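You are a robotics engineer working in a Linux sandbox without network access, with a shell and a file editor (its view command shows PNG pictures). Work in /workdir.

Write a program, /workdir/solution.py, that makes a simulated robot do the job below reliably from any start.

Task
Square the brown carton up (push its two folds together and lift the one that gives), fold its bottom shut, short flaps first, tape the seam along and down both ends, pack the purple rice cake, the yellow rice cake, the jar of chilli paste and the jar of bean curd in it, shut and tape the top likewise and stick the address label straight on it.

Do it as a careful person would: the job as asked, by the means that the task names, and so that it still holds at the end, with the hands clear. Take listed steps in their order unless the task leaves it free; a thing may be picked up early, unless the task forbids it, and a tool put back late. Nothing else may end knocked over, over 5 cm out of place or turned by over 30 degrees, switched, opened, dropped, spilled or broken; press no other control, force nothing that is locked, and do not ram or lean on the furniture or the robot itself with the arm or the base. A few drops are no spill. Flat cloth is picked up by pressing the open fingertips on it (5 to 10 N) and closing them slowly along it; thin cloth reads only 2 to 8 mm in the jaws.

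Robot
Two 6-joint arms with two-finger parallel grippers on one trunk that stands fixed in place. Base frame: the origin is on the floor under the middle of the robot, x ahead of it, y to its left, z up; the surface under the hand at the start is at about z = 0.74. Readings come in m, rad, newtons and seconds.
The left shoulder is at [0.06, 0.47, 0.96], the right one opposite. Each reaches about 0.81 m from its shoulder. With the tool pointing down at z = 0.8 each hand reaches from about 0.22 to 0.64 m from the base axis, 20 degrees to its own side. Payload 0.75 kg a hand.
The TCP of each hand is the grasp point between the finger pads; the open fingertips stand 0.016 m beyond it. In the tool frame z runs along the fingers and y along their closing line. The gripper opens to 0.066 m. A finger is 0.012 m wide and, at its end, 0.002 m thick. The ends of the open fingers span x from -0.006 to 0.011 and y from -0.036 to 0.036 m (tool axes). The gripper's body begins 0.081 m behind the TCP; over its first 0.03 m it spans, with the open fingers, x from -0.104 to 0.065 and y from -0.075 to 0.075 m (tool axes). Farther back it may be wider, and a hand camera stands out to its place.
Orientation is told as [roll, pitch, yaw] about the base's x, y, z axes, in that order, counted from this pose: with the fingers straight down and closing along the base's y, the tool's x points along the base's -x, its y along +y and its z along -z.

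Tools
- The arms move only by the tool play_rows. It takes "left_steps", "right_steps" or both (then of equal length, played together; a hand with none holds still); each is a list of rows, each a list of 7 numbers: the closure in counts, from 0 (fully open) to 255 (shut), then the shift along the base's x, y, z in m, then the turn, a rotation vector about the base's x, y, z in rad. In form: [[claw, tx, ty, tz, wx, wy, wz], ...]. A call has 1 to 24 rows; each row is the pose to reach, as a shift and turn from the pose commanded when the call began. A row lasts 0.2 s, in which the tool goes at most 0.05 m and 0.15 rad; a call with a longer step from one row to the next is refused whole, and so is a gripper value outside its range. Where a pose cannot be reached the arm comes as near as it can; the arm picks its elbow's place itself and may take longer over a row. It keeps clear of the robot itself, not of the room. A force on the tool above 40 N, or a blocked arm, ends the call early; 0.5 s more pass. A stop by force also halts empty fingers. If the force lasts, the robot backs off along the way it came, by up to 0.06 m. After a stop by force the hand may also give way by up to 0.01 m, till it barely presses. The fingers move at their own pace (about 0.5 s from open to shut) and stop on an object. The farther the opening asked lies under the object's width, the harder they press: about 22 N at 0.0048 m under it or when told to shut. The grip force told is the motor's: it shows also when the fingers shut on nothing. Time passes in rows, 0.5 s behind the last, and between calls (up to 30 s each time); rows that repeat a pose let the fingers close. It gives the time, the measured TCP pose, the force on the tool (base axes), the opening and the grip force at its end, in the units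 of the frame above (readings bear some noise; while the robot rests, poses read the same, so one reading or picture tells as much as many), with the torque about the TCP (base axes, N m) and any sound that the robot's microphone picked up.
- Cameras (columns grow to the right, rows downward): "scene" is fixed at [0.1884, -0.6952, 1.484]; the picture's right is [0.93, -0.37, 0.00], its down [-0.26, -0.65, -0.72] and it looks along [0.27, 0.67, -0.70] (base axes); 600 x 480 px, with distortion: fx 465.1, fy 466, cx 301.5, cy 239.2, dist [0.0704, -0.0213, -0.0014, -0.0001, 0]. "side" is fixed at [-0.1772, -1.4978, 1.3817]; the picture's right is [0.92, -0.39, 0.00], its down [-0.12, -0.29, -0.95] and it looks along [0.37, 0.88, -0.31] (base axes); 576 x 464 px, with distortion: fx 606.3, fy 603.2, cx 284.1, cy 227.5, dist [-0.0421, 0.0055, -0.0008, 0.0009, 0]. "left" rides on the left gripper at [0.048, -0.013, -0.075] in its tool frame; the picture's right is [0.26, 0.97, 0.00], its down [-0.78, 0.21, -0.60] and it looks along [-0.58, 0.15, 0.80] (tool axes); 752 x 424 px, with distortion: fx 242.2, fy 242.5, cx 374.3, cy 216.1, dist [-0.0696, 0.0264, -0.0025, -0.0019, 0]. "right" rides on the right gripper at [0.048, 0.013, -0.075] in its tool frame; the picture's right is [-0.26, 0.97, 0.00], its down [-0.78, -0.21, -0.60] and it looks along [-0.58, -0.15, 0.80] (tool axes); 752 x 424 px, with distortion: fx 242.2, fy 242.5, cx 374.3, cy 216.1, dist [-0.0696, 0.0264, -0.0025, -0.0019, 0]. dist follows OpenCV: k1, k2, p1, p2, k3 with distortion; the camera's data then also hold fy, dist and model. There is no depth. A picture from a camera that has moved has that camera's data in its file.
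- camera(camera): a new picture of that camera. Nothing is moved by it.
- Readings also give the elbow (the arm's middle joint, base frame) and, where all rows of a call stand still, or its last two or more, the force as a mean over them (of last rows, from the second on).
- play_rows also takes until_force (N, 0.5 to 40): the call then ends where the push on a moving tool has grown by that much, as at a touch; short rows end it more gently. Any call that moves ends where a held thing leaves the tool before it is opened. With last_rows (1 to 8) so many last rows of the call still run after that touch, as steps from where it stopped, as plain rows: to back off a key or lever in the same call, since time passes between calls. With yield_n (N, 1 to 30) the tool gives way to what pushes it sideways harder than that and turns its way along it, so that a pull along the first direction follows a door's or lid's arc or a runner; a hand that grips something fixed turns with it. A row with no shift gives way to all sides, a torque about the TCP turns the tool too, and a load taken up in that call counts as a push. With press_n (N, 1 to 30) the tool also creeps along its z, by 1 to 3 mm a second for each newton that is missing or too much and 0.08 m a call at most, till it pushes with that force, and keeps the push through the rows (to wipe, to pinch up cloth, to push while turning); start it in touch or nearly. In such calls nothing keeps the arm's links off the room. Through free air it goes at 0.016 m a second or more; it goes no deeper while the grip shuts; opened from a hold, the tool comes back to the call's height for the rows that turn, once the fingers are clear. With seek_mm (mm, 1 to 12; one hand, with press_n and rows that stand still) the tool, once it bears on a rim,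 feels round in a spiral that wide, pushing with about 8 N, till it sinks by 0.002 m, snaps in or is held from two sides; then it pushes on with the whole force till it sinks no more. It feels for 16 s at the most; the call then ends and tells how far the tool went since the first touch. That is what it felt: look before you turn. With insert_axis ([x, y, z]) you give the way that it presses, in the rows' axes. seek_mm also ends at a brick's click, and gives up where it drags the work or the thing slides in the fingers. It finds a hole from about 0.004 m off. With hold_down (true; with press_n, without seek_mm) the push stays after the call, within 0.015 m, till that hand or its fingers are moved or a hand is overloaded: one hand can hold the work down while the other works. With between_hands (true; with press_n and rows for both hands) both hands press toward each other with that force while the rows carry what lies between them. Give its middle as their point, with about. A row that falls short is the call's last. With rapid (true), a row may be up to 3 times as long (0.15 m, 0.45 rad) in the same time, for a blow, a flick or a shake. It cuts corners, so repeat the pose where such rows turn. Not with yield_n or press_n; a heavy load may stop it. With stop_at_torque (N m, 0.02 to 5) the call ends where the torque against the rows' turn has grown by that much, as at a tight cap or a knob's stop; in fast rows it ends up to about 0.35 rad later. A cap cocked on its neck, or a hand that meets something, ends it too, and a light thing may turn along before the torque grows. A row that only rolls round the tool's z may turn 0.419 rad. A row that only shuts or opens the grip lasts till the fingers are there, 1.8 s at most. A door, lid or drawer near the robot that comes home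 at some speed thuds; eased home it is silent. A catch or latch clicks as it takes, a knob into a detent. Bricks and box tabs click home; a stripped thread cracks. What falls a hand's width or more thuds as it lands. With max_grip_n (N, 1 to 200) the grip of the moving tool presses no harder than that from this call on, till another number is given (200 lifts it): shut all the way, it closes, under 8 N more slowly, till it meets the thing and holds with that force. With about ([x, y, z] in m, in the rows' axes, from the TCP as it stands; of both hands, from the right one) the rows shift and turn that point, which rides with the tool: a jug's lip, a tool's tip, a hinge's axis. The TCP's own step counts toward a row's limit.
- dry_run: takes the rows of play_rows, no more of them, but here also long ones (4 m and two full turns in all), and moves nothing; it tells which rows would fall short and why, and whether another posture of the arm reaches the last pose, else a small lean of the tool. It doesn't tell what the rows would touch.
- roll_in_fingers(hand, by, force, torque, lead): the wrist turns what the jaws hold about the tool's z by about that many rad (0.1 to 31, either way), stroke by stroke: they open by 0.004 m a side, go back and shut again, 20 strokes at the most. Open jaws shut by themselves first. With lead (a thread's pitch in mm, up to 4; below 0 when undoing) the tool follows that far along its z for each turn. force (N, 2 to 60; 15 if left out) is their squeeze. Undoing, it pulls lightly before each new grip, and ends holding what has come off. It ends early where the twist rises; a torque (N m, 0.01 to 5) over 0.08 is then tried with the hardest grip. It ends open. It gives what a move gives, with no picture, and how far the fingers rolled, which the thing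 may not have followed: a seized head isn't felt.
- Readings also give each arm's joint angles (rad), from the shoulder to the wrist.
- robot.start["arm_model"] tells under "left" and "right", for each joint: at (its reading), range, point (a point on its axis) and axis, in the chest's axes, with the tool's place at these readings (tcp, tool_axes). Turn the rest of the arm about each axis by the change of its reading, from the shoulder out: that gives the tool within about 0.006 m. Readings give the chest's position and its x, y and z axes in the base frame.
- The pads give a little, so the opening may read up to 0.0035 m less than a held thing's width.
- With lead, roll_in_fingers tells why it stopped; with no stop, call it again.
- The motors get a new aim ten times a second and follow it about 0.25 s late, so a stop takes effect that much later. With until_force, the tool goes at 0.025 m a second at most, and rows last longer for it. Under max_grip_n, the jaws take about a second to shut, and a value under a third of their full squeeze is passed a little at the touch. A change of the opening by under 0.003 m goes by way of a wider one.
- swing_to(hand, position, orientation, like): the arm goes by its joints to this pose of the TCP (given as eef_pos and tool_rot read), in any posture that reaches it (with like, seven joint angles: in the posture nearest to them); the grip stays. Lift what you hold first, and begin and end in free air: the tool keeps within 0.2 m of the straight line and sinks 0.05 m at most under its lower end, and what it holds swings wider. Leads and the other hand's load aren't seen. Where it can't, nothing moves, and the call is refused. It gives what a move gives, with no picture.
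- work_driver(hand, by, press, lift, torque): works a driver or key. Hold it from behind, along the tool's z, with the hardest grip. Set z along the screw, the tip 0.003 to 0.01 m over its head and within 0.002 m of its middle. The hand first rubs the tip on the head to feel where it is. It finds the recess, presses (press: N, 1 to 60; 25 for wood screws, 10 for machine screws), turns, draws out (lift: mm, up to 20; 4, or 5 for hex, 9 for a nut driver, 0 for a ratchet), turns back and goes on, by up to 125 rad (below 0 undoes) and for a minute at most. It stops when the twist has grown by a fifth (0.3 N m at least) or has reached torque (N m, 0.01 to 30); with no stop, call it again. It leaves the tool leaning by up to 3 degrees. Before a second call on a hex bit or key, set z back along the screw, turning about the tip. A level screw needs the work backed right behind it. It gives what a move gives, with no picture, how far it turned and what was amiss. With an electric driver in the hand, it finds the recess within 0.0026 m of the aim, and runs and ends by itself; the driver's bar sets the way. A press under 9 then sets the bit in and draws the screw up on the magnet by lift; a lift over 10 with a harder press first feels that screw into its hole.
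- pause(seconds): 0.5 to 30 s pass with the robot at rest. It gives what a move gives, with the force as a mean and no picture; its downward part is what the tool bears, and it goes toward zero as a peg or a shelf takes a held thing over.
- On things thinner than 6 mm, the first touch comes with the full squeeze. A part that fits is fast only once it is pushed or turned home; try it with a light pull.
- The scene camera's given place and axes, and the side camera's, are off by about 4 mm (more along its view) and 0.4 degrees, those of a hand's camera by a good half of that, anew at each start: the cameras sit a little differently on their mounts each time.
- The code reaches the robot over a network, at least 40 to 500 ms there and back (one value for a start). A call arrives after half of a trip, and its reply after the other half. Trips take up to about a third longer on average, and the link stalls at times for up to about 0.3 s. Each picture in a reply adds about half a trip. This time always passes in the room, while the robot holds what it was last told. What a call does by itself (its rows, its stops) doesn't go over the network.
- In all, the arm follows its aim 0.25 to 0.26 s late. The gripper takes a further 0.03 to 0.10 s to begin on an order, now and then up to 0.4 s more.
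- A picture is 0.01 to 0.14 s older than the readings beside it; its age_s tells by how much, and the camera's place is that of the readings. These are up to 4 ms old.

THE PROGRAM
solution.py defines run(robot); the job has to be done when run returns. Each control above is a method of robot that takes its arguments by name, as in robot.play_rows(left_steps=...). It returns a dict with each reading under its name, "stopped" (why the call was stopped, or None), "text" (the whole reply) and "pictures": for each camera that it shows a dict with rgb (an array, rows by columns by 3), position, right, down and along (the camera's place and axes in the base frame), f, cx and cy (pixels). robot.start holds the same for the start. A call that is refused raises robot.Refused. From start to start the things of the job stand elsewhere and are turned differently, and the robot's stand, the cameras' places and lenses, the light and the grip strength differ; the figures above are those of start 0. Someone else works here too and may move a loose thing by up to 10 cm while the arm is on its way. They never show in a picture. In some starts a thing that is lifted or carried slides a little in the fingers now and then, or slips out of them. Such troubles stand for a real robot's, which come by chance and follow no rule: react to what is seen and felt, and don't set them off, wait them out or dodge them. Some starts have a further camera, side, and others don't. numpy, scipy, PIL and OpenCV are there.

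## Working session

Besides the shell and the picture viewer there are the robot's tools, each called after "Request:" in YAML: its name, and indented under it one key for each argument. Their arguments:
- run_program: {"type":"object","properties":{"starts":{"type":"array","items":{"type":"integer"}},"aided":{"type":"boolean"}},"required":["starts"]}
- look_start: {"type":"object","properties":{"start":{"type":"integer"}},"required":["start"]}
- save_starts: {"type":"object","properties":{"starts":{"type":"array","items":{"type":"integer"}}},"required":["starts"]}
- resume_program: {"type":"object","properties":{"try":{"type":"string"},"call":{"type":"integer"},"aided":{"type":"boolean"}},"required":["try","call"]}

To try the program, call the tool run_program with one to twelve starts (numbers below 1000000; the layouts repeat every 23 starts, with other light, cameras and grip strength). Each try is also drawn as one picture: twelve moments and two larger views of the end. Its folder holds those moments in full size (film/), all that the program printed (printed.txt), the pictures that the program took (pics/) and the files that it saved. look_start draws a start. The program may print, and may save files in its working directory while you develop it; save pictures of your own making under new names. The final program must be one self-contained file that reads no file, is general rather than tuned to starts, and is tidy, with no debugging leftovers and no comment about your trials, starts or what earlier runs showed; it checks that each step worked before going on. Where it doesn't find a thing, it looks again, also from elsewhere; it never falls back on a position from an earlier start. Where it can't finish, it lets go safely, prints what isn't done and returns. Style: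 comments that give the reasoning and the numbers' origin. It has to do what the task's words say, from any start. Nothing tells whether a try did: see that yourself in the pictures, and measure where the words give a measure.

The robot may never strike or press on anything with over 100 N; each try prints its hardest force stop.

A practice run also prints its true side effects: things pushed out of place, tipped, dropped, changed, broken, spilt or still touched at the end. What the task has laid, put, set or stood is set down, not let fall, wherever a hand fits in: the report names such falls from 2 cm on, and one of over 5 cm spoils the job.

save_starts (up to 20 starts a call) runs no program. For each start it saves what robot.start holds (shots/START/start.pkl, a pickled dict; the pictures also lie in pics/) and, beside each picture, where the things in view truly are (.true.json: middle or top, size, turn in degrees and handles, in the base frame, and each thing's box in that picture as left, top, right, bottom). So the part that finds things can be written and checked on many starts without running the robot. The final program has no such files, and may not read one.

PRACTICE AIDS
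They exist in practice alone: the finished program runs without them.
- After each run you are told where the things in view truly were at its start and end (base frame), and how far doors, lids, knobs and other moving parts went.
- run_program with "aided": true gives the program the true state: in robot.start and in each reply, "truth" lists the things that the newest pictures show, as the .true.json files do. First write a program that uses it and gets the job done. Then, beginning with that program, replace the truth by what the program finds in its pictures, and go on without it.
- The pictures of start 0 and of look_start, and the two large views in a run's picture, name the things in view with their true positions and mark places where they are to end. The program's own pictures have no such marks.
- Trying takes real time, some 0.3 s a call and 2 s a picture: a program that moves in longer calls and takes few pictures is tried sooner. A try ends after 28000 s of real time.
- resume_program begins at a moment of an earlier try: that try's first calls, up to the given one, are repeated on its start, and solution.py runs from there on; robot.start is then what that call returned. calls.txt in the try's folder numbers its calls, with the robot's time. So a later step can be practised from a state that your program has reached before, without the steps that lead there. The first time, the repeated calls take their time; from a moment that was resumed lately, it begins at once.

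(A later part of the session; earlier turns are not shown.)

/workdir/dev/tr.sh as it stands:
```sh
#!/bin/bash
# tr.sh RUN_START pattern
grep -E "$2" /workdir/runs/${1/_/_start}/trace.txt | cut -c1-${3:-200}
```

```bash
cd /workdir && dev/tr.sh 084_28 'take_hold' 170 | sed -n 1,14p; echo; for s in 26 27 29 30 31 32 33 34; do dev/tr.sh 084_$s 'take_hold:12[5-9]|carton \[.*lw=[0-9]{2} ' 150 | sed -n 1,3p | cut -c1-150; dev/tr.sh 084_$s 'raise_the_walls' 170 | sed -n 9,10p; done
```

```text
 178 #89 take_hold:122 l p446.1,41.8,812.5 e1,0,3 F-1,0,2 w30 | r p450.9,-330.4,891.6 e-1,-2,-2 F0,-1,2 w66
 179 #90 take_hold:123 l p445.9,41.7,747.1 e1,2,-1 F0,-1,0 w30 | r p451.6,-328.3,830.5 e-1,-2,-1 F0,0,2 w66
 181 #91 take_hold:124 l p445.1,43.0,740.6 e0,6,1 F-9,14,17 w31
 183 #92 take_hold:125 l p453.8,32.4,740.8 e8,10,1 F-3,8,11 w30 | r p448.5,-304.6,821.0 e-3,4,-2 F-2,-1,1 w66
 218 #115 take_hold:122 l p439.9,36.6,808.5 e-1,1,-2 F-3,2,0 w30 | r p451.7,-343.3,868.3 e-1,0,-2 F1,0,1 w66
 220 #116 take_hold:123 l p440.0,36.2,747.2 e-1,2,-1 F0,-1,1 w30 | r p453.0,-343.0,806.2 e0,-2,-2 F0,-1,1 w66
 221 #117 take_hold:124 l p439.9,36.9,740.7 e-1,6,1 F-10,12,17 w31
 223 #118 take_hold:125 l p448.0,26.2,740.7 e7,10,1 F-4,7,4 w30 | r p450.3,-319.6,799.7 e-2,4,-1 F0,0,0 w66
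 323 #184 take_hold:122 l p438.6,42.1,808.8 e-2,1,-1 F-2,1,1 w30 | r p452.6,-325.8,898.8 e0,0,-2 F0,1,1 w66
 324 #185 take_hold:123 l p440.6,40.3,747.9 e0,2,0 F0,1,1 w30 | r p453.8,-325.4,836.9 e1,-2,-2 F1,1,1 w66
 326 #186 take_hold:124 l p440.6,39.5,740.7 e0,4,1 F-7,8,15 w30
 327 #187 take_hold:125 l p448.0,31.6,740.6 e6,11,1 F-6,10,7 w30 | r p449.5,-301.7,827.6 e-3,4,-3 F-1,-1,0 w66

 150 carton [ 0.447 -0.131] [-95.  28.] 382/0.98 true u1 v0 yaw1 tilt0 bbf=0 btf=0 bw=152 fbf=0 lbf=0 ltf=0 lw=28 rbf=0 rw=28
 161 #111 take_hold:125 l p468.1,8.6,742.0 e8,10,2 F0,5,10 w31 | r p430.7,-323.9,835.2 e2,2,4 F-2,-1,1 w66
 196 carton [ 0.435 -0.139] [-93.  91.] 293/0.86 true u0 v5 yaw1 tilt0 bbf=0 btf=0 bw=88 lbf=0 ltf=0 lw=92 rbf=0 rtf=0 rw=92
 162 #112 raise_the_walls:139 l p463.7,3.3,745.5 e-4,-5,1 F1,1,-2 w30 | r p428.7,-311.5,852.9 e-1,6,7 F0,0,-2 w66
 163 #113 raise_the_walls:139 l p459.1,-2.7,743.2 e-9,-9,-1 F5,-4,-2 w30 | r p432.0,-302.8,869.9 e1,1,5 F-1,-1,-2 w66
 234 carton [ 0.406 -0.123] [-99.  30.] 393/0.99 true u-1 v7 yaw-0 tilt2 bbf=0 btf=-0 bw=150 fbf=1 lbf=0 lw=30 rbf=-0 rtf=2 rw=30
 244 #146 take_hold:125 l p434.5,16.5,740.6 e8,11,1 F-6,12,8 w30 | r p377.6,-314.4,835.7 e1,2,1 F-3,-2,4 w66
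 286 carton [ 0.413 -0.132] [-95.  92.] 271/0.85 true u-1 v4 yaw-1 tilt0 bbf=0 btf=-1 bw=88 lbf=0 ltf=0 lw=92 rbf=-0 rtf=1 rw=92
 245 #147 raise_the_walls:139 l p434.2,16.0,740.9 e0,-1,-2 F6,-2,0 w30 | r p378.5,-303.2,851.8 e1,3,3 F0,-3,-1 w66
 247 #148 raise_the_walls:139 l p432.3,13.8,741.3 e-2,-1,-2 F5,0,0 w30 | r p379.2,-290.4,869.4 e-1,3,2 F-1,-2,-2 w66
 232 carton [ 0.441 -0.129] [-90.  27.] 308/0.81 true u-1 v4 yaw-0 tilt0 bbf=0 btf=-0 bw=152 fbf=0 lbf=0 ltf=0 lw=28 rbf=0 rw=28
 241 #171 take_hold:125 l p446.8,9.4,742.3 e6,9,2 F-6,9,9 w30 | r p439.7,-322.9,826.4 e-2,5,-1 F0,-1,2 w66
 277 carton [ 0.433 -0.145] [-89.  92.] 242/0.76 true u-5 v3 yaw-1 tilt0 bbf=0 btf=-0 bw=87 lbf=0 ltf=0 lw=93 rbf=0 rtf=0 rw=93
 242 #172 raise_the_walls:139 l p446.0,8.9,742.2 e-1,-1,-3 F6,-4,-1 w30 | r p442.0,-312.4,844.7 e0,6,1 F0,-3,-1 w66
 243 #173 raise_the_walls:139 l p444.7,6.2,742.4 e-2,-1,-2 F4,-2,0 w30 | r p441.5,-300.6,863.9 e0,5,1 F0,-2,-1 w66
 171 carton [ 0.419 -0.123] [-95.  25.] 462/0.99 true u0 v-1 yaw0 tilt0 bbf=0 btf=0 bw=153 fbf=0 lbf=0 ltf=0 lw=27 rbf=-0 rw=27
 181 #97 take_hold:125 l p438.4,16.8,742.3 e8,11,2 F-6,9,10 w30 | r p400.5,-321.0,822.8 e0,2,0 F-2,-1,1 w66
 220 carton [ 0.414 -0.128] [-94.  92.] 354/0.87 true u0 v0 yaw2 tilt0 bbf=0 btf=0 bw=87 lbf=0 ltf=0 lw=93 rbf=-0 rtf=0 rw=93
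 182 #98 raise_the_walls:139 l p434.2,11.9,743.2 e-4,-5,-2 F5,-4,-1 w29 | r p400.3,-307.2,839.8 e-1,8,1 F0,-1,-2 w66
 184 #99 raise_the_walls:139 l p431.9,9.1,743.8 e-6,-6,-1 F4,-3,-1 w30 | r p401.6,-296.8,859.5 e-1,5,0 F0,-1,-2 w66
 114 carton [ 0.436 -0.132] [-93.  26.] 479/1.00 true u1 v3 yaw0 tilt0 bbf=0 btf=0 bw=152 fbf=0 lbf=0 ltf=0 lw=28 rbf=0 rw=28
 123 #75 take_hold:125 l p453.0,7.7,740.0 e9,10,0 F-4,7,4 w30 | r p421.4,-328.3,824.6 e-2,3,-1 F-1,0,1 w66
 160 carton [ 0.433 -0.139] [-93.  92.] 379/0.91 true u0 v3 yaw1 tilt0 bbf=0 btf=0 bw=88 lbf=0 ltf=0 lw=92 rbf=0 rtf=-0 rw=92
 124 #76 raise_the_walls:139 l p446.7,-0.5,740.2 e-6,-8,-2 F1,-1,-1 w30 | r p423.1,-315.2,842.5 e-1,7,1 F-2,-1,-2 w66
 126 #77 raise_the_walls:139 l p444.7,-2.3,740.3 e-8,-8,-2 F4,-3,0 w30 | r p423.1,-304.1,861.6 e-2,5,1 F-1,-2,-2 w66
 207 carton [ 0.436 -0.117] [-95.  27.] 368/1.00 true u5 v-6 yaw1 tilt0 bbf=0 btf=0 bw=153 fbf=0 lbf=0 lw=27 rbf=0 rtf=0 rw=27
 217 #125 take_hold:125 l p454.2,22.7,739.2 e7,10,-1 F-4,8,4 w30 | r p419.0,-313.2,827.9 e1,2,1 F-2,0,1 w66
 258 carton [ 0.43  -0.125] [-92.  91.] 337/0.94 true u1 v-2 yaw0 tilt0 bbf=0 btf=0 bw=88 lbf=0 ltf=0 lw=92 rbf=0 rtf=0 rw=92
 218 #126 raise_the_walls:139 l p451.9,21.6,738.8 e-2,-1,-3 F6,-4,-2 w30 | r p418.8,-302.0,843.8 e0,4,1 F-1,-3,-2 w66
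 219 #127 raise_the_walls:139 l p450.5,19.4,738.3 e-4,-1,-3 F4,-3,-1 w30 | r p419.6,-289.8,862.7 e-1,3,1 F-1,-2,-2 w66
 290 carton [ 0.423 -0.12 ] [-92.  27.] 353/0.99 true u2 v0 yaw-1 tilt0 bbf=0 btf=0 bw=153 fbf=0 lbf=0 lw=27 rbf=0 rtf=0 rw=27
 298 #204 take_hold:125 l p436.7,24.9,739.3 e8,15,-1 F-7,16,11 w31 | r p415.0,-327.8,825.5 e0,-9,-2 F-3,-10,4 w66
 338 carton [ 0.418 -0.137] [-94.  90.] 234/0.79 true u0 v0 yaw0 tilt0 bbf=0 btf=0 bw=89 lbf=0 ltf=0 lw=91 rbf=0 rtf=0 rw=91
 299 #205 raise_the_walls:139 l p437.4,26.7,739.5 e1,2,-2 F5,0,1 w30 | r p419.9,-318.0,845.1 e5,-8,2 F0,-9,2 w66
 300 #206 raise_the_walls:139 l p437.3,26.6,739.4 e1,3,-2 F3,3,2 w30 | r p421.7,-306.4,864.5 e6,-9,2 F-2,-10,3 w66
 111 carton [ 0.424 -0.127] [-88.  35.] 282/0.87 true u-1 v3 yaw1 tilt5 bbf=0 btf=-1 bw=150 lbf=-1 ltf=0 lw=30 rbf=1 rtf=3 rw=30
 120 #77 take_hold:125 l p426.6,14.0,739.9 e6,11,0 F-4,7,5 w30 | r p426.1,-307.6,847.2 e-4,4,-2 F0,0,2 w66
 154 carton [ 0.434 -0.138] [-86.  92.] 261/1.00 true u0 v-8 yaw-1 tilt0 bbf=0 btf=-1 bw=87 lbf=-1 ltf=0 lw=93 rbf=1 rtf=1 rw=93
 121 #78 raise_the_walls:139 l p421.8,8.6,739.7 e-5,-5,-3 F3,-4,-2 w30 | r p425.4,-294.0,862.9 e-4,7,0 F1,0,-2 w66
 122 #79 raise_the_walls:139 l p421.1,7.1,739.7 e-6,-5,-3 F3,-1,-1 w30 | r p426.2,-282.1,877.3 e-3,6,0 F0,-1,-2 w66
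```

```bash
cd /workdir && cat src/fold.py src/pack.py; dev/tr.sh 084_32 'turn_over|carton' 170 | tail -22
```

```text
from square import *

# ---------------------------------------------------------------- folding flaps
# A crease springs back: held for some seconds at an angle, a flap comes to rest at 0.8 of it less 24 degrees.
# The long flaps pass only over short ones that lie level, so those are bent far into the carton.


def on_flap(carton, inward, angle, radius, R, point, force=0.0, gap=None, aside=0.0):
    """A tool point on the outside of the short flap that folds along `inward`."""
    c, s = cos_sin(angle)
    outside = Z * s - inward * c
    hinge = carton.at(0, aside, -0.005) - inward * LENGTH / 2
    return Way(hinge + (inward * s + Z * c) * radius + outside * 0.003, R, point, -outside * force, gap)


def on_short_flap(carton, inward, angle, force=0.0, flipped=False):
    """Fingertips that follow a short flap down into the carton, bearing first with one corner, then the other."""
    side = 1 if flipped else -1
    corners = (0.008, -0.006) if flipped else (-0.006, 0.008)
    return on_flap(carton, inward, angle, 0.06, frame(lean(inward, np.interp(angle, [60, 150], [32, 3])), inward * side),
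                   vec(np.interp(angle, [60, 120], corners), 0, 0.016), force, 0.01)


# The fingertips' way with a long flap: (inward from the wall, above the rim, push inward, push down).
LONG_FLAP_WAY = ((0, 0.066, 2, 0), (0.018, 0.064, 4, 1), (0.033, 0.058, 4, 1.5), (0.047, 0.048, 3, 2.5),
                 (0.058, 0.033, 2, 3.5), (0.064, 0.017, 1, 4), (0.066, 0, 0, 6))


def on_long_flap(carton, arm, inside, height, across=0.0, down=0.0):
    """Open fingers, well apart along the flap so that the carton does not turn.

    Each hand has that side up, and leans so far, as keeps its wrist's joints away from their ends."""
    inward = -carton.place.v * arm.side
    leans, corner = ((44, 35), HEEL) if arm.side > 0 else ((34, 28), TOE)
    return Way(carton.at(-0.035, 0, height + 0.002) + inward * (inside - WIDTH / 2 - 0.002),
               frame(lean(inward, np.interp(inside, [0.02, 0.06], leans)), Z * arm.side), corner, inward * across - Z * down, 0.06)


def fold_long_flaps(w, *arms):
    """These hands fold the long flaps on their sides and keep them down."""
    carton = w.carton
    outside = {arm: min(0.062 * cos_sin(carton.long[int(arm is w.left)])[1], 0) - 0.022 for arm in arms}
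    w.travel({arm: on_long_flap(carton, arm, outside[arm] - 0.01, 0.085) for arm in arms})
    w.go({arm: on_long_flap(carton, arm, outside[arm], 0.062) for arm in arms}, within=0.003)
    for stages in (LONG_FLAP_WAY[:2], LONG_FLAP_WAY[2:3], LONG_FLAP_WAY[3:4], LONG_FLAP_WAY[4:]):
        went = w.move({arm: [on_long_flap(carton, arm, *stage) for stage in stages] for arm in arms}, step=0.011)
        if not went or max(np.linalg.norm(arm.behind()) for arm in arms) > 0.024:
            raise Failed("a long flap jams on a short one")


def leave_long_flaps(w):
    w.robot.pause(seconds=7)
    w.go({arm: [on_long_flap(w.carton, arm, *stage[:2]) for stage in LONG_FLAP_WAY[-2:1:-1]]
          + [on_long_flap(w.carton, arm, -0.03, 0.08)] for arm in w.arms})
    w.expect(short=(90, 90), long=(50, 50))


def drag_by_flap(w, goal, distance=0.015, degrees=5):
    """Bring the open carton this near to its place, by the long flap on its right."""
    carton, right = w.carton, w.right

    def pinch(place, up=0.0, gap=None):
        along = -lean(-place.v, carton.long[0])
        return Way(place.at(0.03, -WIDTH / 2, carton.rim) + along * (FLAP - 0.022 + up), frame(-along, place.u), gap=gap)

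    for _ in range(3):
        start, end = carton.place, goal.moved(yaw=-right.twist)
        if start.near(goal, distance, degrees):
            return
        w.travel({right: pinch(start, 0.06, 0.04)})
        w.go({right: pinch(start)}, within=0.002)
        w.grip(right, 0.0)
        w.move({right: [pinch(start.toward(end, t)) for t in np.linspace(0, 1, 9)]}, step=0.02)
        w.grip(right, 0.04)
        w.go({right: pinch(end, 0.06)})
        w.expect(place=goal)
        w.see_carton()
        # The flap lines up with the pads, so the carton shows by how much the hand is turned from its readings.
        right.twist = np.clip(right.twist + carton.place.yaw - goal.yaw, -7, 7)
    if not carton.place.near(goal, distance + 0.01, degrees + 3):
        raise Failed("the carton could not be brought to its place")


def spread_long_flaps(w):
    """Bend the long flaps outward, so that a hand's rail passes between them and the short flaps cannot catch on them.

    The hands push from within as each other's mirror image, the left with its fingers well apart;
    otherwise the light carton would turn or go out of square."""
    carton = w.carton
    drag_by_flap(w, w.plan.packing)
    u, v = carton.place.u, carton.place.v

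    def inside(angle, force=0.0, up=0.0):
        """Without an angle each hand stands just within its flap."""
        return {arm: Way(carton.at(-0.04, arm.side * (WIDTH / 2 - 0.006), up - BOARD) + (Z * c + out * s) * 0.068,
                         frame(lean(unit(u / 2 - out), 9), turn(Z, roll) @ -out), FINGERTIP, (out * c - Z * s) * force, gap)
                for arm, roll, gap, flap in zip(w.arms, (0, -30), (0.06, 0.0), carton.long[::-1])
                for out, (c, s) in [(v * arm.side, cos_sin(-10 - max(flap, -10) if angle is None else angle))]}

    w.travel(inside(None, 0, 0.055))
    w.go(inside(None, 0, 0.04), within=0.003)
    w.move([inside(None, 0, 0.008)] + [inside(angle, 2) for angle in (10, 25, 40, 60)], step=0.01, hold=10)
    w.go([inside(30, 0, 0.02), inside(30, 0, 0.05)])
    w.expect(long=(-25, -25))
    w.see_carton()


def bend_short_flaps(w):
    """Both hands bend the short flaps far into the empty carton. Returns whether they got there."""
    carton = w.carton

    def short_flaps(angle, force=0.0):
        return {arm: on_short_flap(carton, carton.place.u * arm.side, angle, force, flipped=True) for arm in w.arms}

    first = min(*carton.short, 0) - 20
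    w.travel({arm: way.moved(Z * 0.06 - carton.place.u * arm.side * 0.02, gap=0.01) for arm, way in short_flaps(first - 5).items()})
    w.go(short_flaps(first), within=0.003)
    for angles in ((-10, 10, 30), (40, 50, 60, 70), (80, 90, 100, 110, 120), (130, 140), (150, 157)):
        w.go([short_flaps(angle, 3) for angle in angles], step=0.02)
        bent = max(np.linalg.norm(arm.behind()) for arm in w.arms) < 0.014
        if not bent:
            break
    w.robot.pause(seconds=7 if bent else 0.5)
    w.move([short_flaps(angle) for angle in range(angles[-1], min(angles[-1] - 1, 59), -10)], step=0.02)
    w.go({arm: arm.goal.moved(Z * 0.08) for arm in w.arms})
    return bent


def fold_bottom(w):
    for _ in range(4):
        w.see_carton()
        if max(w.carton.long) > -12:
            spread_long_flaps(w)
        drag_by_flap(w, w.plan.standing, 0.025, 10)
        if bend_short_flaps(w):
            break
    else:
        raise Failed("the short flaps do not go down")
    w.expect(short=(90, 90))
    w.see_carton()
    drag_by_flap(w, w.plan.taping)
    fold_long_flaps(w, *w.arms)
    leave_long_flaps(w)


def fold_top(w):
    """The goods leave room to overbend only the near short flap; the right hand holds the far one down.

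    It stands astride the right long flap, so its outer finger also keeps the carton from sliding."""
    carton, (left, right) = w.carton, w.arms
    w.see_carton()
    u = carton.place.u
    astride = turn(u, 20) @ frame(lean(-u, 40), -Z)

    def short_flaps(angle, force=0.0):
        """On its way down the outer finger keeps 0.015 m from the wall, and the hand's body outside the long flap's end."""
        finger = vec(np.interp(angle, [30, 70], [-0.006, 0.008]), -FULL_OPENING / 2, 0.016)
        radius = min(0.062, inside / cos_sin(max(angle, 1))[1])
        return {left: on_short_flap(carton, u, angle, force),
                right: on_flap(carton, -u, angle, radius, astride, finger, force * 0.062 / radius,
                               FULL_OPENING, np.interp(angle, [40, 90], [-0.062, -0.041]))}

    inside = 0.044
    w.travel({arm: way.moved(Z * 0.04, gap=way.gap) for arm, way in short_flaps(-20).items()})
    w.go(short_flaps(-20), within=0.003)
    w.move([short_flaps(angle, 2) for angle in range(0, 41, 10)], step=0.02)
    for inside in (0.044, 0.034, 0.026):
        w.go([short_flaps(angle, 3) for angle in range(50, 101, 10)], step=0.02)
        if right.behind()[2] > -0.016:
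            break
        w.go([short_flaps(angle, 2) for angle in (70, 45)], step=0.02)
    else:
        raise Failed("the far short flap does not go down")
    w.move({right: right.goal.moved(carton.place.v * 0.011)}, step=0.005)
    # The cakes stop the near flap at about 146 degrees.
    w.move({left: [on_short_flap(carton, u, angle, 3) for angle in range(105, 156, 10)]}, step=0.02)
    w.robot.pause(seconds=10)
    w.move({left: [on_short_flap(carton, u, angle) for angle in range(135, 59, -15)]}, step=0.02)
    w.expect(short=(90, 90))
    fold_long_flaps(w, left)
    leaving = right.goal.moved(push=Z * 0)
    w.go({right: [leaving.moved(carton.place.axes @ offset) for offset in (vec(0.02, -0.02, 0.02), vec(0.07, -0.04, 0.06))]})
    w.expect(long=(carton.long[0], 90))
    fold_long_flaps(w, right)
    leave_long_flaps(w)


def turn_over(w):
    """Clamp the carton between the open left fingers, which roll it over, and the right fingertips as a pivot."""
    carton, (left, right) = w.carton, w.arms
    start, end = carton.place, w.plan.packing
    # The clamp sits at the carton's centre of weight, this far from its bottom.
    depth = 0.085

    def clamp(t, force=9.0, out=0.0, up=0.0):
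        c, s = cos_sin(180 * t)
        place = start.toward(end, t)
        # Half-way, with the left hand level, the carton is swung to where that wrist is not stretched.
        v = place.moved(yaw=(-10 - place.yaw) * s).v
        at = place.at(z=np.interp(t, [0, 1], [UPSIDE_DOWN - depth, depth]) + up)
        half = WIDTH / 2 + 0.002 + out
        return {left: Way(at + v * (half + 0.007 * abs(cos_sin(42 * c)[1])), turn(v, -20 - 180 * t) @ frame(lean(-v, 90 - 42 * c), Z),
                          (0.002, 0, 0.016), -v * force, FULL_OPENING),
                right: Way(at - v * half, frame(lean(turn(Z, 20) @ v, 60), Z), (0.008, 0, 0.016), v * force, 0.0)}

    w.travel(clamp(0, 0, 0.04, 0.1))
    w.go(clamp(0, 0, 0.015), within=0.002)
    w.move(clamp(0), step=0.005)
    w.move([clamp(t, up=0.03 + 0.065 * abs(cos_sin(180 * t)[1]) ** 0.5) for t in (0, 0.05, *np.arange(1, 11) / 10)], step=0.015)
    w.move(clamp(1, up=-0.002), step=0.008)
    w.go([clamp(1, 0, 0.02), clamp(1, 0, 0.04, 0.04)])
    w.expect(place=end, rim=UPRIGHT, short=(0, 0), long=(0, 0))
    w.see_carton()
    drag_by_flap(w, end)
from fold import *

# ---------------------------------------------------------------- packing


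def put_in(w, thing, side):
    """Cakes lie side by side at the near end, jars stand at the far end; `side` is -1 or 1."""
    left, place = w.left, w.carton.place
    u, pitch = place.u, packing_pitch(thing)
    # The hand turns or rolls a little, which keeps its rail in the middle of the opening.
    if is_jar(thing):
        R, at, slant = turn(u, side * 7) @ turn(Z, side * 20) @ frame(lean(u, pitch), -u), place.at(0.068, side * 0.031, 0.049), 0.025
    else:
        R, at, slant = turn(u, side * 13) @ frame(lean(u, pitch), -u), place.at(-0.03, side * 0.029, 0.033), 0
    over = Way(place.at(-0.02, 0, 0.245), frame(lean(u, 26), -u))
    entry, low = Way(at - u * slant + Z * 0.12, R), Way(at - u * slant * 0.4 + Z * 0.04, R)
    w.travel({left: over}, pace=0.7)
    w.go({left: entry}, within=0.003)
    w.move({left: [low, Way(at, R)]}, step=0.01)
    if left.behind()[2] < -0.02:
        w.go({left: [entry, over]}, step=0.02)
        raise Failed("the %s does not go down into the carton" % thing.name)
    left.empty()
    w.grip(left, 0.062)
    thing.place = Place(*at[:2], place.yaw)
    w.move({left: [low, entry, over]}, step=0.02)


def pack(w):
    carton = w.carton

    def packed(thing):
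        return np.all(np.abs(carton.place.local(thing.place.centre)[:2]) < (LENGTH / 2, WIDTH / 2))

    if max(carton.long) > -15:
        spread_long_flaps(w)
    w.rest(w.right)
    for thing, side in zip(w.goods, (-1, 1, -1, 1)):
        if not packed(thing):
            pitch = packing_pitch(thing)
            if best_grasp(w, w.room, thing, thing.place, (pitch,))[1] < 0.004:
                move_aside(w, thing)
            pick(w, thing, (pitch,))
            put_in(w, thing, side)
        w.room.drop(thing.name)
    views = w.stand_back(carton.at())
    w.see_carton(views)
    for thing in w.goods:
        if not thing.search(views, w.alike(thing), 0.06) and w.find(thing, views) and not packed(thing):
            raise Failed("the %s lies outside the carton" % thing.name)
 293 carton [ 0.423 -0.082] [-94.  -3.   0.  -0.  -1.   0.] 537/0.91 true u5 v-9 yaw-0 tilt90 bbf=0 bw=86 fbf=1 lbf=1 ltf=0 lw=94 rbf=0 rtf=0 rw=94
 316 carton [ 0.42  -0.022] [-30.   3.  -0.  -1.  -3.   1.] 495/0.87 true u-10 v-8 yaw-0 tilt90 bbf=0 bw=93 fbf=-1 ftf=0 lbf=1 ltf=0 lw=87 rbf=0 rw=87
 340 carton [ 0.413 -0.02 ] [-33.   4.  -0.  -1.  -3.   1.] 524/0.88 true u-12 v-8 yaw-0 tilt90 bbf=0 bw=94 fbf=-1 ftf=0 lbf=1 ltf=0 lw=86 rbf=0 rw=86
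 367 carton [ 0.425 -0.005] [-36.   1.  -1.  -0. -33. -15.] 531/0.87 true u-7 v-8 yaw-0 tilt90 bbf=-15 bw=90 fbf=-31 ftf=-1 lbf=1 ltf=0 lw=90 rbf=0 rw=90
 389 carton [ 0.387 -0.062] [-88.   2.   0.  -2. -32. -15.] 493/0.88 true u1 v-9 yaw-0 tilt90 bbf=-15 bw=92 fbf=-31 lbf=1 ltf=0 lw=88 rbf=0 rtf=0 rw=88
 427 carton [ 0.391 -0.062] [-88.   2.  90.  90. -34. -15.] 508/0.84 true u-4 v-10 yaw-0 tilt90 bbf=-15 bw=92 fbf=-31 lbf=90 ltf=0 lw=88 rbf=91 rtf=0 rw=88
 450 carton [ 0.397 -0.063] [-33.   3.  90.  90. -33. -14.] 487/0.80 true u-6 v-9 yaw-1 tilt90 bbf=-15 bw=92 fbf=-31 ftf=0 lbf=90 ltf=0 lw=88 rbf=91 rw=88
 475 carton [ 0.386 -0.063] [-30.   3.  90.  90. -32. -14.] 488/0.85 true u-6 v-9 yaw-0 tilt90 bbf=-15 bw=92 fbf=-31 ftf=1 lbf=90 ltf=0 lw=88 rbf=91 rw=88
 509 carton [ 0.386 -0.062] [-28.   2.  90.  90.  52.  52.] 384/0.90 true u-10 v-5 yaw-1 tilt90 bbf=53 bw=91 fbf=53 ftf=-1 lbf=90 ltf=0 lw=89 rbf=91 rw=89
 509 carton [ 0.387 -0.058] [-28.   2.  90.  90.  52.  54.] 549/0.84 true u-8 v-8 yaw-1 tilt90 bbf=53 bw=91 fbf=53 ftf=-1 lbf=90 ltf=0 lw=89 rbf=91 rw=89
 559 gap -1 true carton off -7,-8,0
 691 carton [ 0.383 -0.057] [-27.   2.  90.  90.  90.  90.] 404/0.89 true u-10 v-2 yaw-1 tilt90 bbf=90 bw=92 fbf=90 ftf=0 lbf=91 ltf=0 lw=88 rbf=91 rw=88
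 691 carton [ 0.383 -0.057] [-27.   2.  90.  90.  90.  90.] 406/0.93 true u-10 v-2 yaw-1 tilt90 bbf=90 bw=92 fbf=90 ftf=0 lbf=91 ltf=0 lw=88 rbf=91 rw=88
 708 #367 turn_over:206 l p443.2,61.3,950.7 e0,1,-1 F0,0,2 w66 | r p325.9,-171.6,948.3 e1,-1,-4 F1,0,1 w0
 710 #368 turn_over:207 l p429.0,38.5,849.9 e-3,1,-2 F0,0,2 w66 | r p336.9,-151.9,848.7 e0,-4,-3 F-3,-1,2 w0
 711 #369 turn_over:207 l p430.5,37.1,851.2 e-1,0,-1 F-3,1,-1 w66 | r p337.9,-146.6,852.2 e1,2,0 F0,-1,-3 w0
 712 #370 turn_over:207 r p335.2,-148.0,851.4 e-1,0,-1 F2,1,-2 w0
 713 #371 turn_over:208 l p423.5,23.5,852.6 e-1,-1,1 F0,16,7 w66 | r p345.6,-135.6,855.4 e2,-1,3 F-10,-16,7 w0
 724 #373 turn_over:209 l p451.7,53.5,865.0 e3,1,10 F6,11,8 w66 | r p361.1,-96.6,866.3 e7,2,11 F-4,-10,7 w0
 725 #374 turn_over:210 l p452.2,53.8,830.4 e4,1,7 F5,11,7 w66 | r p358.4,-93.5,835.2 e5,5,12 F-6,-10,7 w0
 727 #375 turn_over:211 l p470.0,87.2,859.4 e0,1,-6 F-1,0,-1 w66 | r p326.7,-129.8,863.4 e-6,3,-2 F2,1,-2 w0
 735 carton [ 0.405 -0.022] [-30.  -2.   3. -14.   3.  -7.] 336/0.64 true u-40 v-8 yaw-90 tilt92 bbf=90 btf=1 bw=92 fbf=90 ftf=-1 lbf=90 rbf=90 rtf=0 rw=88
```

```bash
cd /workdir && cat src/eyes.py
```

```text
from motion import *

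# ---------------------------------------------------------------- finding things

CELL = 0.004
GRID = np.stack(np.meshgrid(np.arange(0.05, 0.95, CELL), np.arange(-0.8, 0.7, CELL), TABLE, indexing="ij"), -1)[:, :, 0]


def oblong(length, width, u0=0.0, v0=0.0, hollow=None):
    """A region in a thing's own axes; with `hollow` only a rim of that width."""
    def region(u, v):
        depth = np.minimum(length / 2 - np.abs(u - u0), width / 2 - np.abs(v - v0))
        return (depth > 0) & (depth < (hollow or 1))
    return region


def ring(inner, outer, u0=0.0, v0=0.0):
    return lambda u, v: np.abs(np.hypot(u - u0, v - v0) - (inner + outer) / 2) <= (outer - inner) / 2


class Thing:
    """Something on the table: what it looks like and where it was last seen.

    Its patches (colours, height, region, weight) serve the search; its outline, in `colours`
    against what is `behind` it, serves the fit."""

    def __init__(self, name, shape, colours, patches, yaws=(0,), convex=True, behind=(GREEN,), face=None):
        self.name, self.shape, self.colours, self.patches, self.yaws = name, shape, colours, patches, yaws
        self.convex, self.behind, self.face = convex, behind, face or shape
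        self.place = None

    def search(self, views, others=(), within=None):
        """The place at which the patches best match the pictures laid over the table, if any does.

        A pixel counts for a patch where it has the patch's colour, and against it where the table shows."""
        free = [~view.silhouette(others, 2) if others else True for view in views]
        maps = []
        for colours, height, _, _ in self.patches:
            votes = np.array([view.sample((view.shows(*colours) & clear) * 1 - (view.shows(GREEN) & (GREEN not in colours)),
                                          GRID + Z * height) for view, clear in zip(views, free)])
            voters = len(views) if GREEN in colours else np.maximum(np.abs(votes).sum(axis=0), 1)
            maps.append((votes.sum(axis=0) / voters).astype(np.float32))
        near = np.linalg.norm(GRID - self.place.centre, axis=2) < within if within else True
        steps = np.arange(-66, 67) * CELL
        offsets = np.stack(np.meshgrid(steps, steps, 0.0, indexing="ij"), -1)[:, :, 0]
        best, place = 0.0, None
        for yaw in self.yaws:
            u, v, _ = np.moveaxis(offsets @ turn(Z, yaw), -1, 0)
            scores = []
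            for evidence, (_, _, region, weight) in zip(maps, self.patches):
                kernel = region(u, v).astype(np.float32)
                scores.append(cv2.filter2D(evidence, -1, kernel / kernel.sum(), borderType=cv2.BORDER_CONSTANT) * weight)
            # The first patch has to be there: at least a quarter of it.
            score = np.where(near & (scores[0] > 0.25 * self.patches[0][3]), sum(scores), 0)
            if score.max() > best:
                best, place = score.max(), Place(*GRID.reshape(-1, 3)[score.argmax(), :2], yaw)
        return place

    def fit(self, views, place, others=(), trusted=None):
        outlines = outlines_of(views, self.face(place), self.colours, others, self.convex, self.behind)
        return Fit(lambda *values: self.face(Place(*values)), place.values, (0.02, 0.02, 15), outlines, trusted)


def outlines_of(views, parts, colours, others=(), convex=False, behind=(GREEN,), slack=0.015):
    """In each picture the border of the coloured pieces that lie mostly where the parts are expected."""
    outlines = []
    for view in views:
        distance = np.linalg.norm(np.vstack(parts).mean(axis=0) - view.position)
        expected = view.silhouette(parts, slack * view.f / distance)
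        mask = view.shows(*colours) & ~(view.silhouette(others, 2) if others else np.False_)
        # Closing joins across creases and gaps; opening takes off the fringes of other things.
        pieces = [piece for piece in blobs(grow(grow(grow(grow(mask, -1), 3), -4), 2), 25)
                  if (piece & expected).sum() > 0.6 * piece.sum()]
        if pieces:
            mask = grow(np.any(pieces, axis=0), 1) & mask | np.any(pieces, axis=0)
            if convex:
                hull = cv2.convexHull(np.argwhere(mask)[:, ::-1].astype(np.int32))
                mask = cv2.fillConvexPoly(np.zeros(mask.shape, np.uint8), hull, 1) > 0
            outlines.append(view.outline(mask, behind))
    return outlines


def flap_ends_in(views, parts):
    """In each picture the cut edges on large pieces of card near where the ends of the carton's flaps are expected."""
    edges = []
    for view in views:
        distance = np.linalg.norm(np.vstack(parts).mean(axis=0) - view.position)
        card = np.any(blobs(grow(grow(grow(view.shows(BROWN, ORANGE), 2), -8), 6), 1500), axis=0)
        within = card & view.silhouette([flap[1::2] for flap in parts[1:]], 0.04 * view.f / distance)
        if within.any():
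            edges.append(view.cut_edges(within))
    return edges


def contrast_along(view, place, height, reach, slant):
    """The contrast on lines along a carton, 0.001 m apart and up to `reach` to either side; and the lines' points."""
    contrast = cv2.GaussianBlur(np.hypot(*np.gradient(view.light)), (0, 0), 1.5)
    u, v = np.meshgrid(np.linspace(-0.115, 0.035, 60), np.arange(-reach, reach + 0.0005, 0.001))
    points = place.centre + np.stack([u, v + slant * (u + 0.08), 0 * u + height], axis=-1) @ place.axes.T
    return np.median(view.sample(contrast, points), axis=1), points


def seam_in(view, aligned, place, height):
    """The line where the long flaps meet, as an outline; it is empty if the line doesn't stand out."""
    lines, points = max((contrast_along(aligned, place, height, 0.012, slant) for slant in np.linspace(-0.06, 0.06, 13)),
                        key=lambda found: found[0].max())
    pixels = aligned.project(points[lines.argmax()])[:None if lines.max() > 2.5 * np.median(lines) else 0]
    return view, pixels, np.ones(len(pixels), bool)


def cake(name, colour):
    """A band of print runs round its middle, so the ends count most."""
    return Thing(name, cake_shape, (colour,), [((colour,), 0.022, oblong(0.112, 0.04), 0.5),
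                                               ((colour,), 0.022, oblong(0.026, 0.036, 0.043), 0.5),
                                               ((colour,), 0.022, oblong(0.026, 0.036, -0.043), 0.5),
                                               ((GREEN,), 0.015, oblong(0.16, 0.09, hollow=0.012), 0.3)], range(-90, 90, 10))


def jar(name, colour):
    return Thing(name, jar_shape, (colour,), [((colour,), JAR_HEIGHT, ring(0, 0.021), 1),
                                              ((GREEN,), JAR_HEIGHT, ring(0.03, 0.04), 0.5)])


def things_of_the_job():
    """In the order of the search: what is found first hides its colours from the later ones."""
    return [
        Thing("flat carton", flat_shape, (BROWN,), [((BROWN,), 0.012, oblong(0.4, 0.27), 1),
                                                    ((GREEN,), 0.005, oblong(0.46, 0.33, hollow=0.02), 0.5)],
              range(-135, -44, 5)),
        Thing("tape gun", gun_shape, (RED, ORANGE), [((ORANGE,), 0.053, ring(0.04, 0.053, *ROLL[:2]), 1),
                                                     ((RED,), 0.053, ring(0, 0.034, *ROLL[:2]), 1),
                                                     ((RED,), 0.04, oblong(0.125, 0.018, *HANDLE[:2]), 1)],
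              range(-180, 180, 6), convex=False),
        cake("purple rice cake", PURPLE), cake("yellow rice cake", YELLOW),
        jar("jar of chilli paste", RED), jar("jar of bean curd", YELLOW),
        Thing("leaflet", leaflet_shape, (), [((LIGHT,), 0.015, oblong(0.03, 0.39, 0.02), 1),
                                             ((GREEN,), 0, oblong(0.03, 0.41, -0.02), 1),
                                             ((CREAM, BROWN), 0.13, oblong(0.08, 0.39, 0.08), 3)], range(-40, 41, 4)),
        Thing("label feeder", feeder_shape, (LIGHT,), [((LIGHT,), FEEDER[2], oblong(0.108, 0.07), 1),
                                                       ((DARK,), FEEDER[2], oblong(0.115, 0.108, 0.026, hollow=0.014), 1),
                                                       ((GREEN,), 0.04, oblong(0.23, 0.2, 0.015, hollow=0.02), 0.7)],
              range(-60, 61, 6), convex=False, behind=(GREEN, DARK), face=label_shape)]


class Carton:
    """The squared carton: its place, the height of its rim, the angles of its upper flaps and how far it is out of square."""

    def __init__(self, place, rim):
        self.place, self.rim, self.short, self.long, self.skew = place, rim, (0, 0), (0, 0), 0.0

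    def shape(self, x, y, yaw, skew, *angles):
        place = Place(x, y, yaw)
        return [points + np.outer(place.local(points)[:, 1], place.u) * np.radians(skew)
                for points in carton_shape(place, self.rim, angles[:2], angles[2:])]

    @property
    def values(self):
        return vec(*self.place.values, self.skew, *self.short, *self.long)

    def at(self, u=0.0, v=0.0, z=0.0):
        """A point counted from the middle of the rim."""
        return self.place.at(u, v, self.rim + z)


class Worker(Robot):
    """The robot with its cameras and what it knows of the things."""

    def __init__(self, robot):
        super().__init__(robot)
        self.casts = {name: colour_cast(picture["rgb"]) for name, picture in robot.start["pictures"].items()}
        self.scene_error = np.zeros(6)
        self.things = {thing.name: thing for thing in things_of_the_job()}
        self.flat, self.gun, *_, self.leaflet, self.feeder = self.things.values()
        self.goods = [thing for name, thing in self.things.items() if "cake" in name or "jar" in name]
        self.table = self.plan = self.tube = self.carton = None

    def view(self, name, arm=None):
        return View(self.robot.camera(camera=name)["pictures"][name], self.casts[name], arm)

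    def look(self, *arms):
        """Pictures from the scene camera and from these hands."""
        return [self.view("scene").corrected(self.scene_error)] + [self.view(arm.name, arm) for arm in arms]

    def gaze(self, arm, target, toward, pitch, distance):
        """A way point from which the hand's camera has the target in the clear strip beside the fingers.

        The hand leans by `pitch` toward the level direction, or further if it has no room like that."""
        toward = unit(toward * vec(1, 1, 0))
        point = vec(0.048, -0.013 * arm.side, -0.075) + vec(-0.3, 0.12 * arm.side, 1) * (distance + 0.075)
        ways = [Way(target, frame(lean(toward, pitch + more), -toward), point, gap=FULL_OPENING) for more in (0, 7, -7, 14, 21, 28)]
        return max(ways, key=lambda way: min(self.room.room_for(arm, [way]), 0.03))

    def alike(self, thing):
        """The parts of other things that could be mistaken for this one."""
        colours = set(thing.patches[0][0] + thing.colours) if thing.colours else {BROWN}
        return [part for other in self.things.values() if other is not thing and other.place
                and colours & set(other.colours) for part in other.shape(other.place)]

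    def find(self, thing, views, within=None, trusted=None):
        """Search the pictures for the thing and fit its outline. Returns the fit, or None if it doesn't show."""
        others = self.alike(thing)
        place = thing.search(views, others, within)
        if place is None:
            return None
        if thing.colours:
            fit = thing.fit(views, place, others, trusted)
            if fit.support < 25 or fit.agreement < 0.5:
                return None
            place = Place(*fit.values)
        self.note(thing, place)
        return fit if thing.colours else True

    def survey(self):
        """Look over the table, from further poses until everything has been found."""
        views = [View(self.robot.start["pictures"]["scene"], self.casts["scene"])]
        for count, (x, y, pitch, yaw) in enumerate(((0.27, 0.16, -3, -15), (0.33, 0.37, -3, -20), (0.42, 0.25, -12, 0),
                                                    (0.3, 0.15, 10, 30), (0.4, 0.45, 15, -45))):
            self.travel({arm: Way(vec(x, y * arm.side, 1.13), turn(Z, yaw * arm.side) @ turn(Y, -pitch) @ DOWN, gap=FULL_OPENING)
                         for arm in self.arms})
            views += [self.view(arm.name, arm) for arm in self.arms]
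            views += [self.view("scene")] if count % 2 else []
            fit = count and self.find(self.flat, views)
            if not fit:
                continue
            # The large carton shows how each camera is off, so the small things agree between the pictures.
            aligned = [fit.corrected(view) for view in views]
            self.scene_error = fit.errors.get("scene", self.scene_error)
            for thing in self.things.values():
                if thing is not self.flat:
                    self.note(thing, None)
            missing = [thing.name for thing in self.things.values() if thing is not self.flat and not self.find(thing, aligned)]
            if set(missing) <= {"leaflet"}:
                green = blobs(grow(np.any([view.sample(view.shows(GREEN), GRID, False) for view in aligned], axis=0), -2), 1000)
                self.table = ConvexHull(GRID[np.any(green, axis=0)][:, :2]).equations
                return
        raise Failed("not everything was found on the table")

    def on_table(self, points):
        """How far the outermost point lies within the table's edge."""
        return -(points[:, :2] @ self.table[:, :2].T + self.table[:, 2]).max()

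    def find_again(self, thing, arm):
        """Look for a thing that is not where it was: round its last place first, then over the whole table."""
        for x, y, within in ((*thing.place.centre[:2], 0.18), (0.4, 0.3 * arm.side, None), (0.55, 0.1 * arm.side, None),
                             (0.3, 0.05 * arm.side, None)):
            target = vec(np.clip(x, 0.3, 0.58), y, TABLE)
            self.travel({arm: self.gaze(arm, target, target - arm.shoulder, 5, 0.3)})
            if self.find(thing, self.look(arm), within):
                return
        raise Failed("the %s is nowhere to be seen" % thing.name)

    def stand_back(self, target):
        """Both hands go where their cameras see the target from either side; returns the pictures."""
        self.travel({arm: self.gaze(arm, target, X * 0.5 - Y * arm.side, 20, 0.27) for arm in self.arms})
        return self.look(*self.arms)

    def rest(self, *arms):
        self.travel({arm: Way(vec(0.3, 0.4 * arm.side, 1.08), DOWN, gap=FULL_OPENING) for arm in arms})

    def fit_carton(self, views, shape, guesses, spread, flap_ends=False):
        """The best fit of a shape of the carton from these guesses; if none serves, from wherever card shows."""
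        gun = gun_shape(self.gun.place) if self.gun.place else ()

        def fit_from(start):
            parts = shape(*start)
            return Fit(shape, start, spread, outlines_of(views, parts, (BROWN, ORANGE), gun) + (flap_ends_in(views, parts) if flap_ends else []))

        # Wherever it has got to, it stands where no picture shows the table.
        votes = sum(view.sample(view.shows(BROWN) * 1 - view.shows(GREEN) * 2, GRID + Z * 0.06) for view in views)
        depth = cv2.GaussianBlur(np.maximum(votes, 0).astype(np.float32) ** 5, (0, 0), 0.06 / CELL)
        seen = GRID.reshape(-1, 3)[depth.argmax(), :2] - guesses[0][:2]
        fits = []
        for (dx, dy), turned in [((0, 0), 0)] + [(seen, turned) for turned in (0, 20, -20, 40, -40, 60, -60, 80, -80)]:
            fits += [fit_from(vec(x + dx, y + dy, yaw + turned, *rest)) for x, y, yaw, *rest in guesses]
            best = max(fits, key=lambda fit: fit.support * fit.agreement)
            if best.support > 60 and best.agreement > 0.72:
                break
        # A fit that has come far began with the wrong outlines, so it is done again from there.
        before = guesses[0]
        for _ in range(3):
            if not Place(*best.values[:3]).near(Place(*before[:3]), 0.015, 5):
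                before = best.values
                best = max(best, fit_from(vec(*before[:3], *guesses[0][3:])), fit_from(before), key=lambda fit: fit.support * fit.agreement)
        if best.support < 40 or best.agreement < 0.6:
            raise Failed("the carton does not look as it should")
        self.room.put("carton", best.parts)
        return best

    def expect(self, **changes):
        """Take note of what has been done to the carton."""
        vars(self.carton).update(changes)
        self.room.put("carton", self.carton.shape(*self.carton.values))

    def fit_on_carton(self, views, shape, spread, outline, behind=(GREEN,), seam_views=()):
        """Fit a thing together with the shut carton, whose outline and seam show how the cameras are off.

        shape(place, *values) gives the thing's parts for a place of the carton, and outline(parts, carton's parts)
        its outlines. Returns the values, or None if the thing doesn't show."""
        height = self.carton.rim + BOARD / 2

        def both(x, y, yaw, *values):
            place = Place(x, y, yaw)
            return [place.box((LENGTH, WIDTH / 2, 0.001), v=WIDTH / 4, z=height - 0.001), *carton_shape(place, height), *shape(place, *values)]

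        def chosen(outlines, which):
            return [(*outline[:3], lambda parts: parts[which]) for outline in outlines]

        guess, seams = vec(*self.carton.place.values, *np.zeros(len(spread))), []
        parts = both(*guess)
        for _ in range(2):
            carton = chosen(outlines_of(views, parts[1:2], (BROWN, ORANGE), parts[2:], behind=behind), slice(1, 2))
            thing = chosen(outline(parts[2:], parts[1:2]), slice(2, None))
            fit = Fit(both, guess, (0.008, 0.008, 3, *spread), thing + carton + seams)
            parts, place = fit.parts, Place(*fit.values[:3])
            seams = chosen([seam_in(view, fit.corrected(view), place, height) for view in seam_views], slice(1))
        if fit.support < 120 or fit.agreeing[:sum(len(outline[1]) for outline in thing)].sum() < 40:
            return None
        self.expect(place=place)
        return fit.values[3:]

    def see_carton(self, views=None, long=()):
        """Measure the carton's place and flaps; without pictures given, from poses that suit.

        `long` lists the angles at which the long flaps may stand, if that is in doubt."""
        carton = self.carton
        if views is None:
            views = self.stand_back(carton.at(z=-0.02))
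        if long:
            fit = self.fit_carton(views, carton.shape, [(*carton.values[:6], angle, angle) for angle in long], (0.02, 0.02, 5, 3) + (0.1,) * 4)
            carton.place, carton.long = Place(*fit.values[:3]), fit.values[6:]
        # Flaps that lie level hardly show in the outline, so they are left as they are.
        fit = self.fit_carton(views, carton.shape, [carton.values], (0.02, 0.02, 5, 3, *np.where(carton.values[4:] > 80, 0.1, 8)), min(carton.long) < 80)
        carton.place, carton.skew, carton.short, carton.long = Place(*fit.values[:3]), fit.values[3], fit.values[4:6], fit.values[6:]
```

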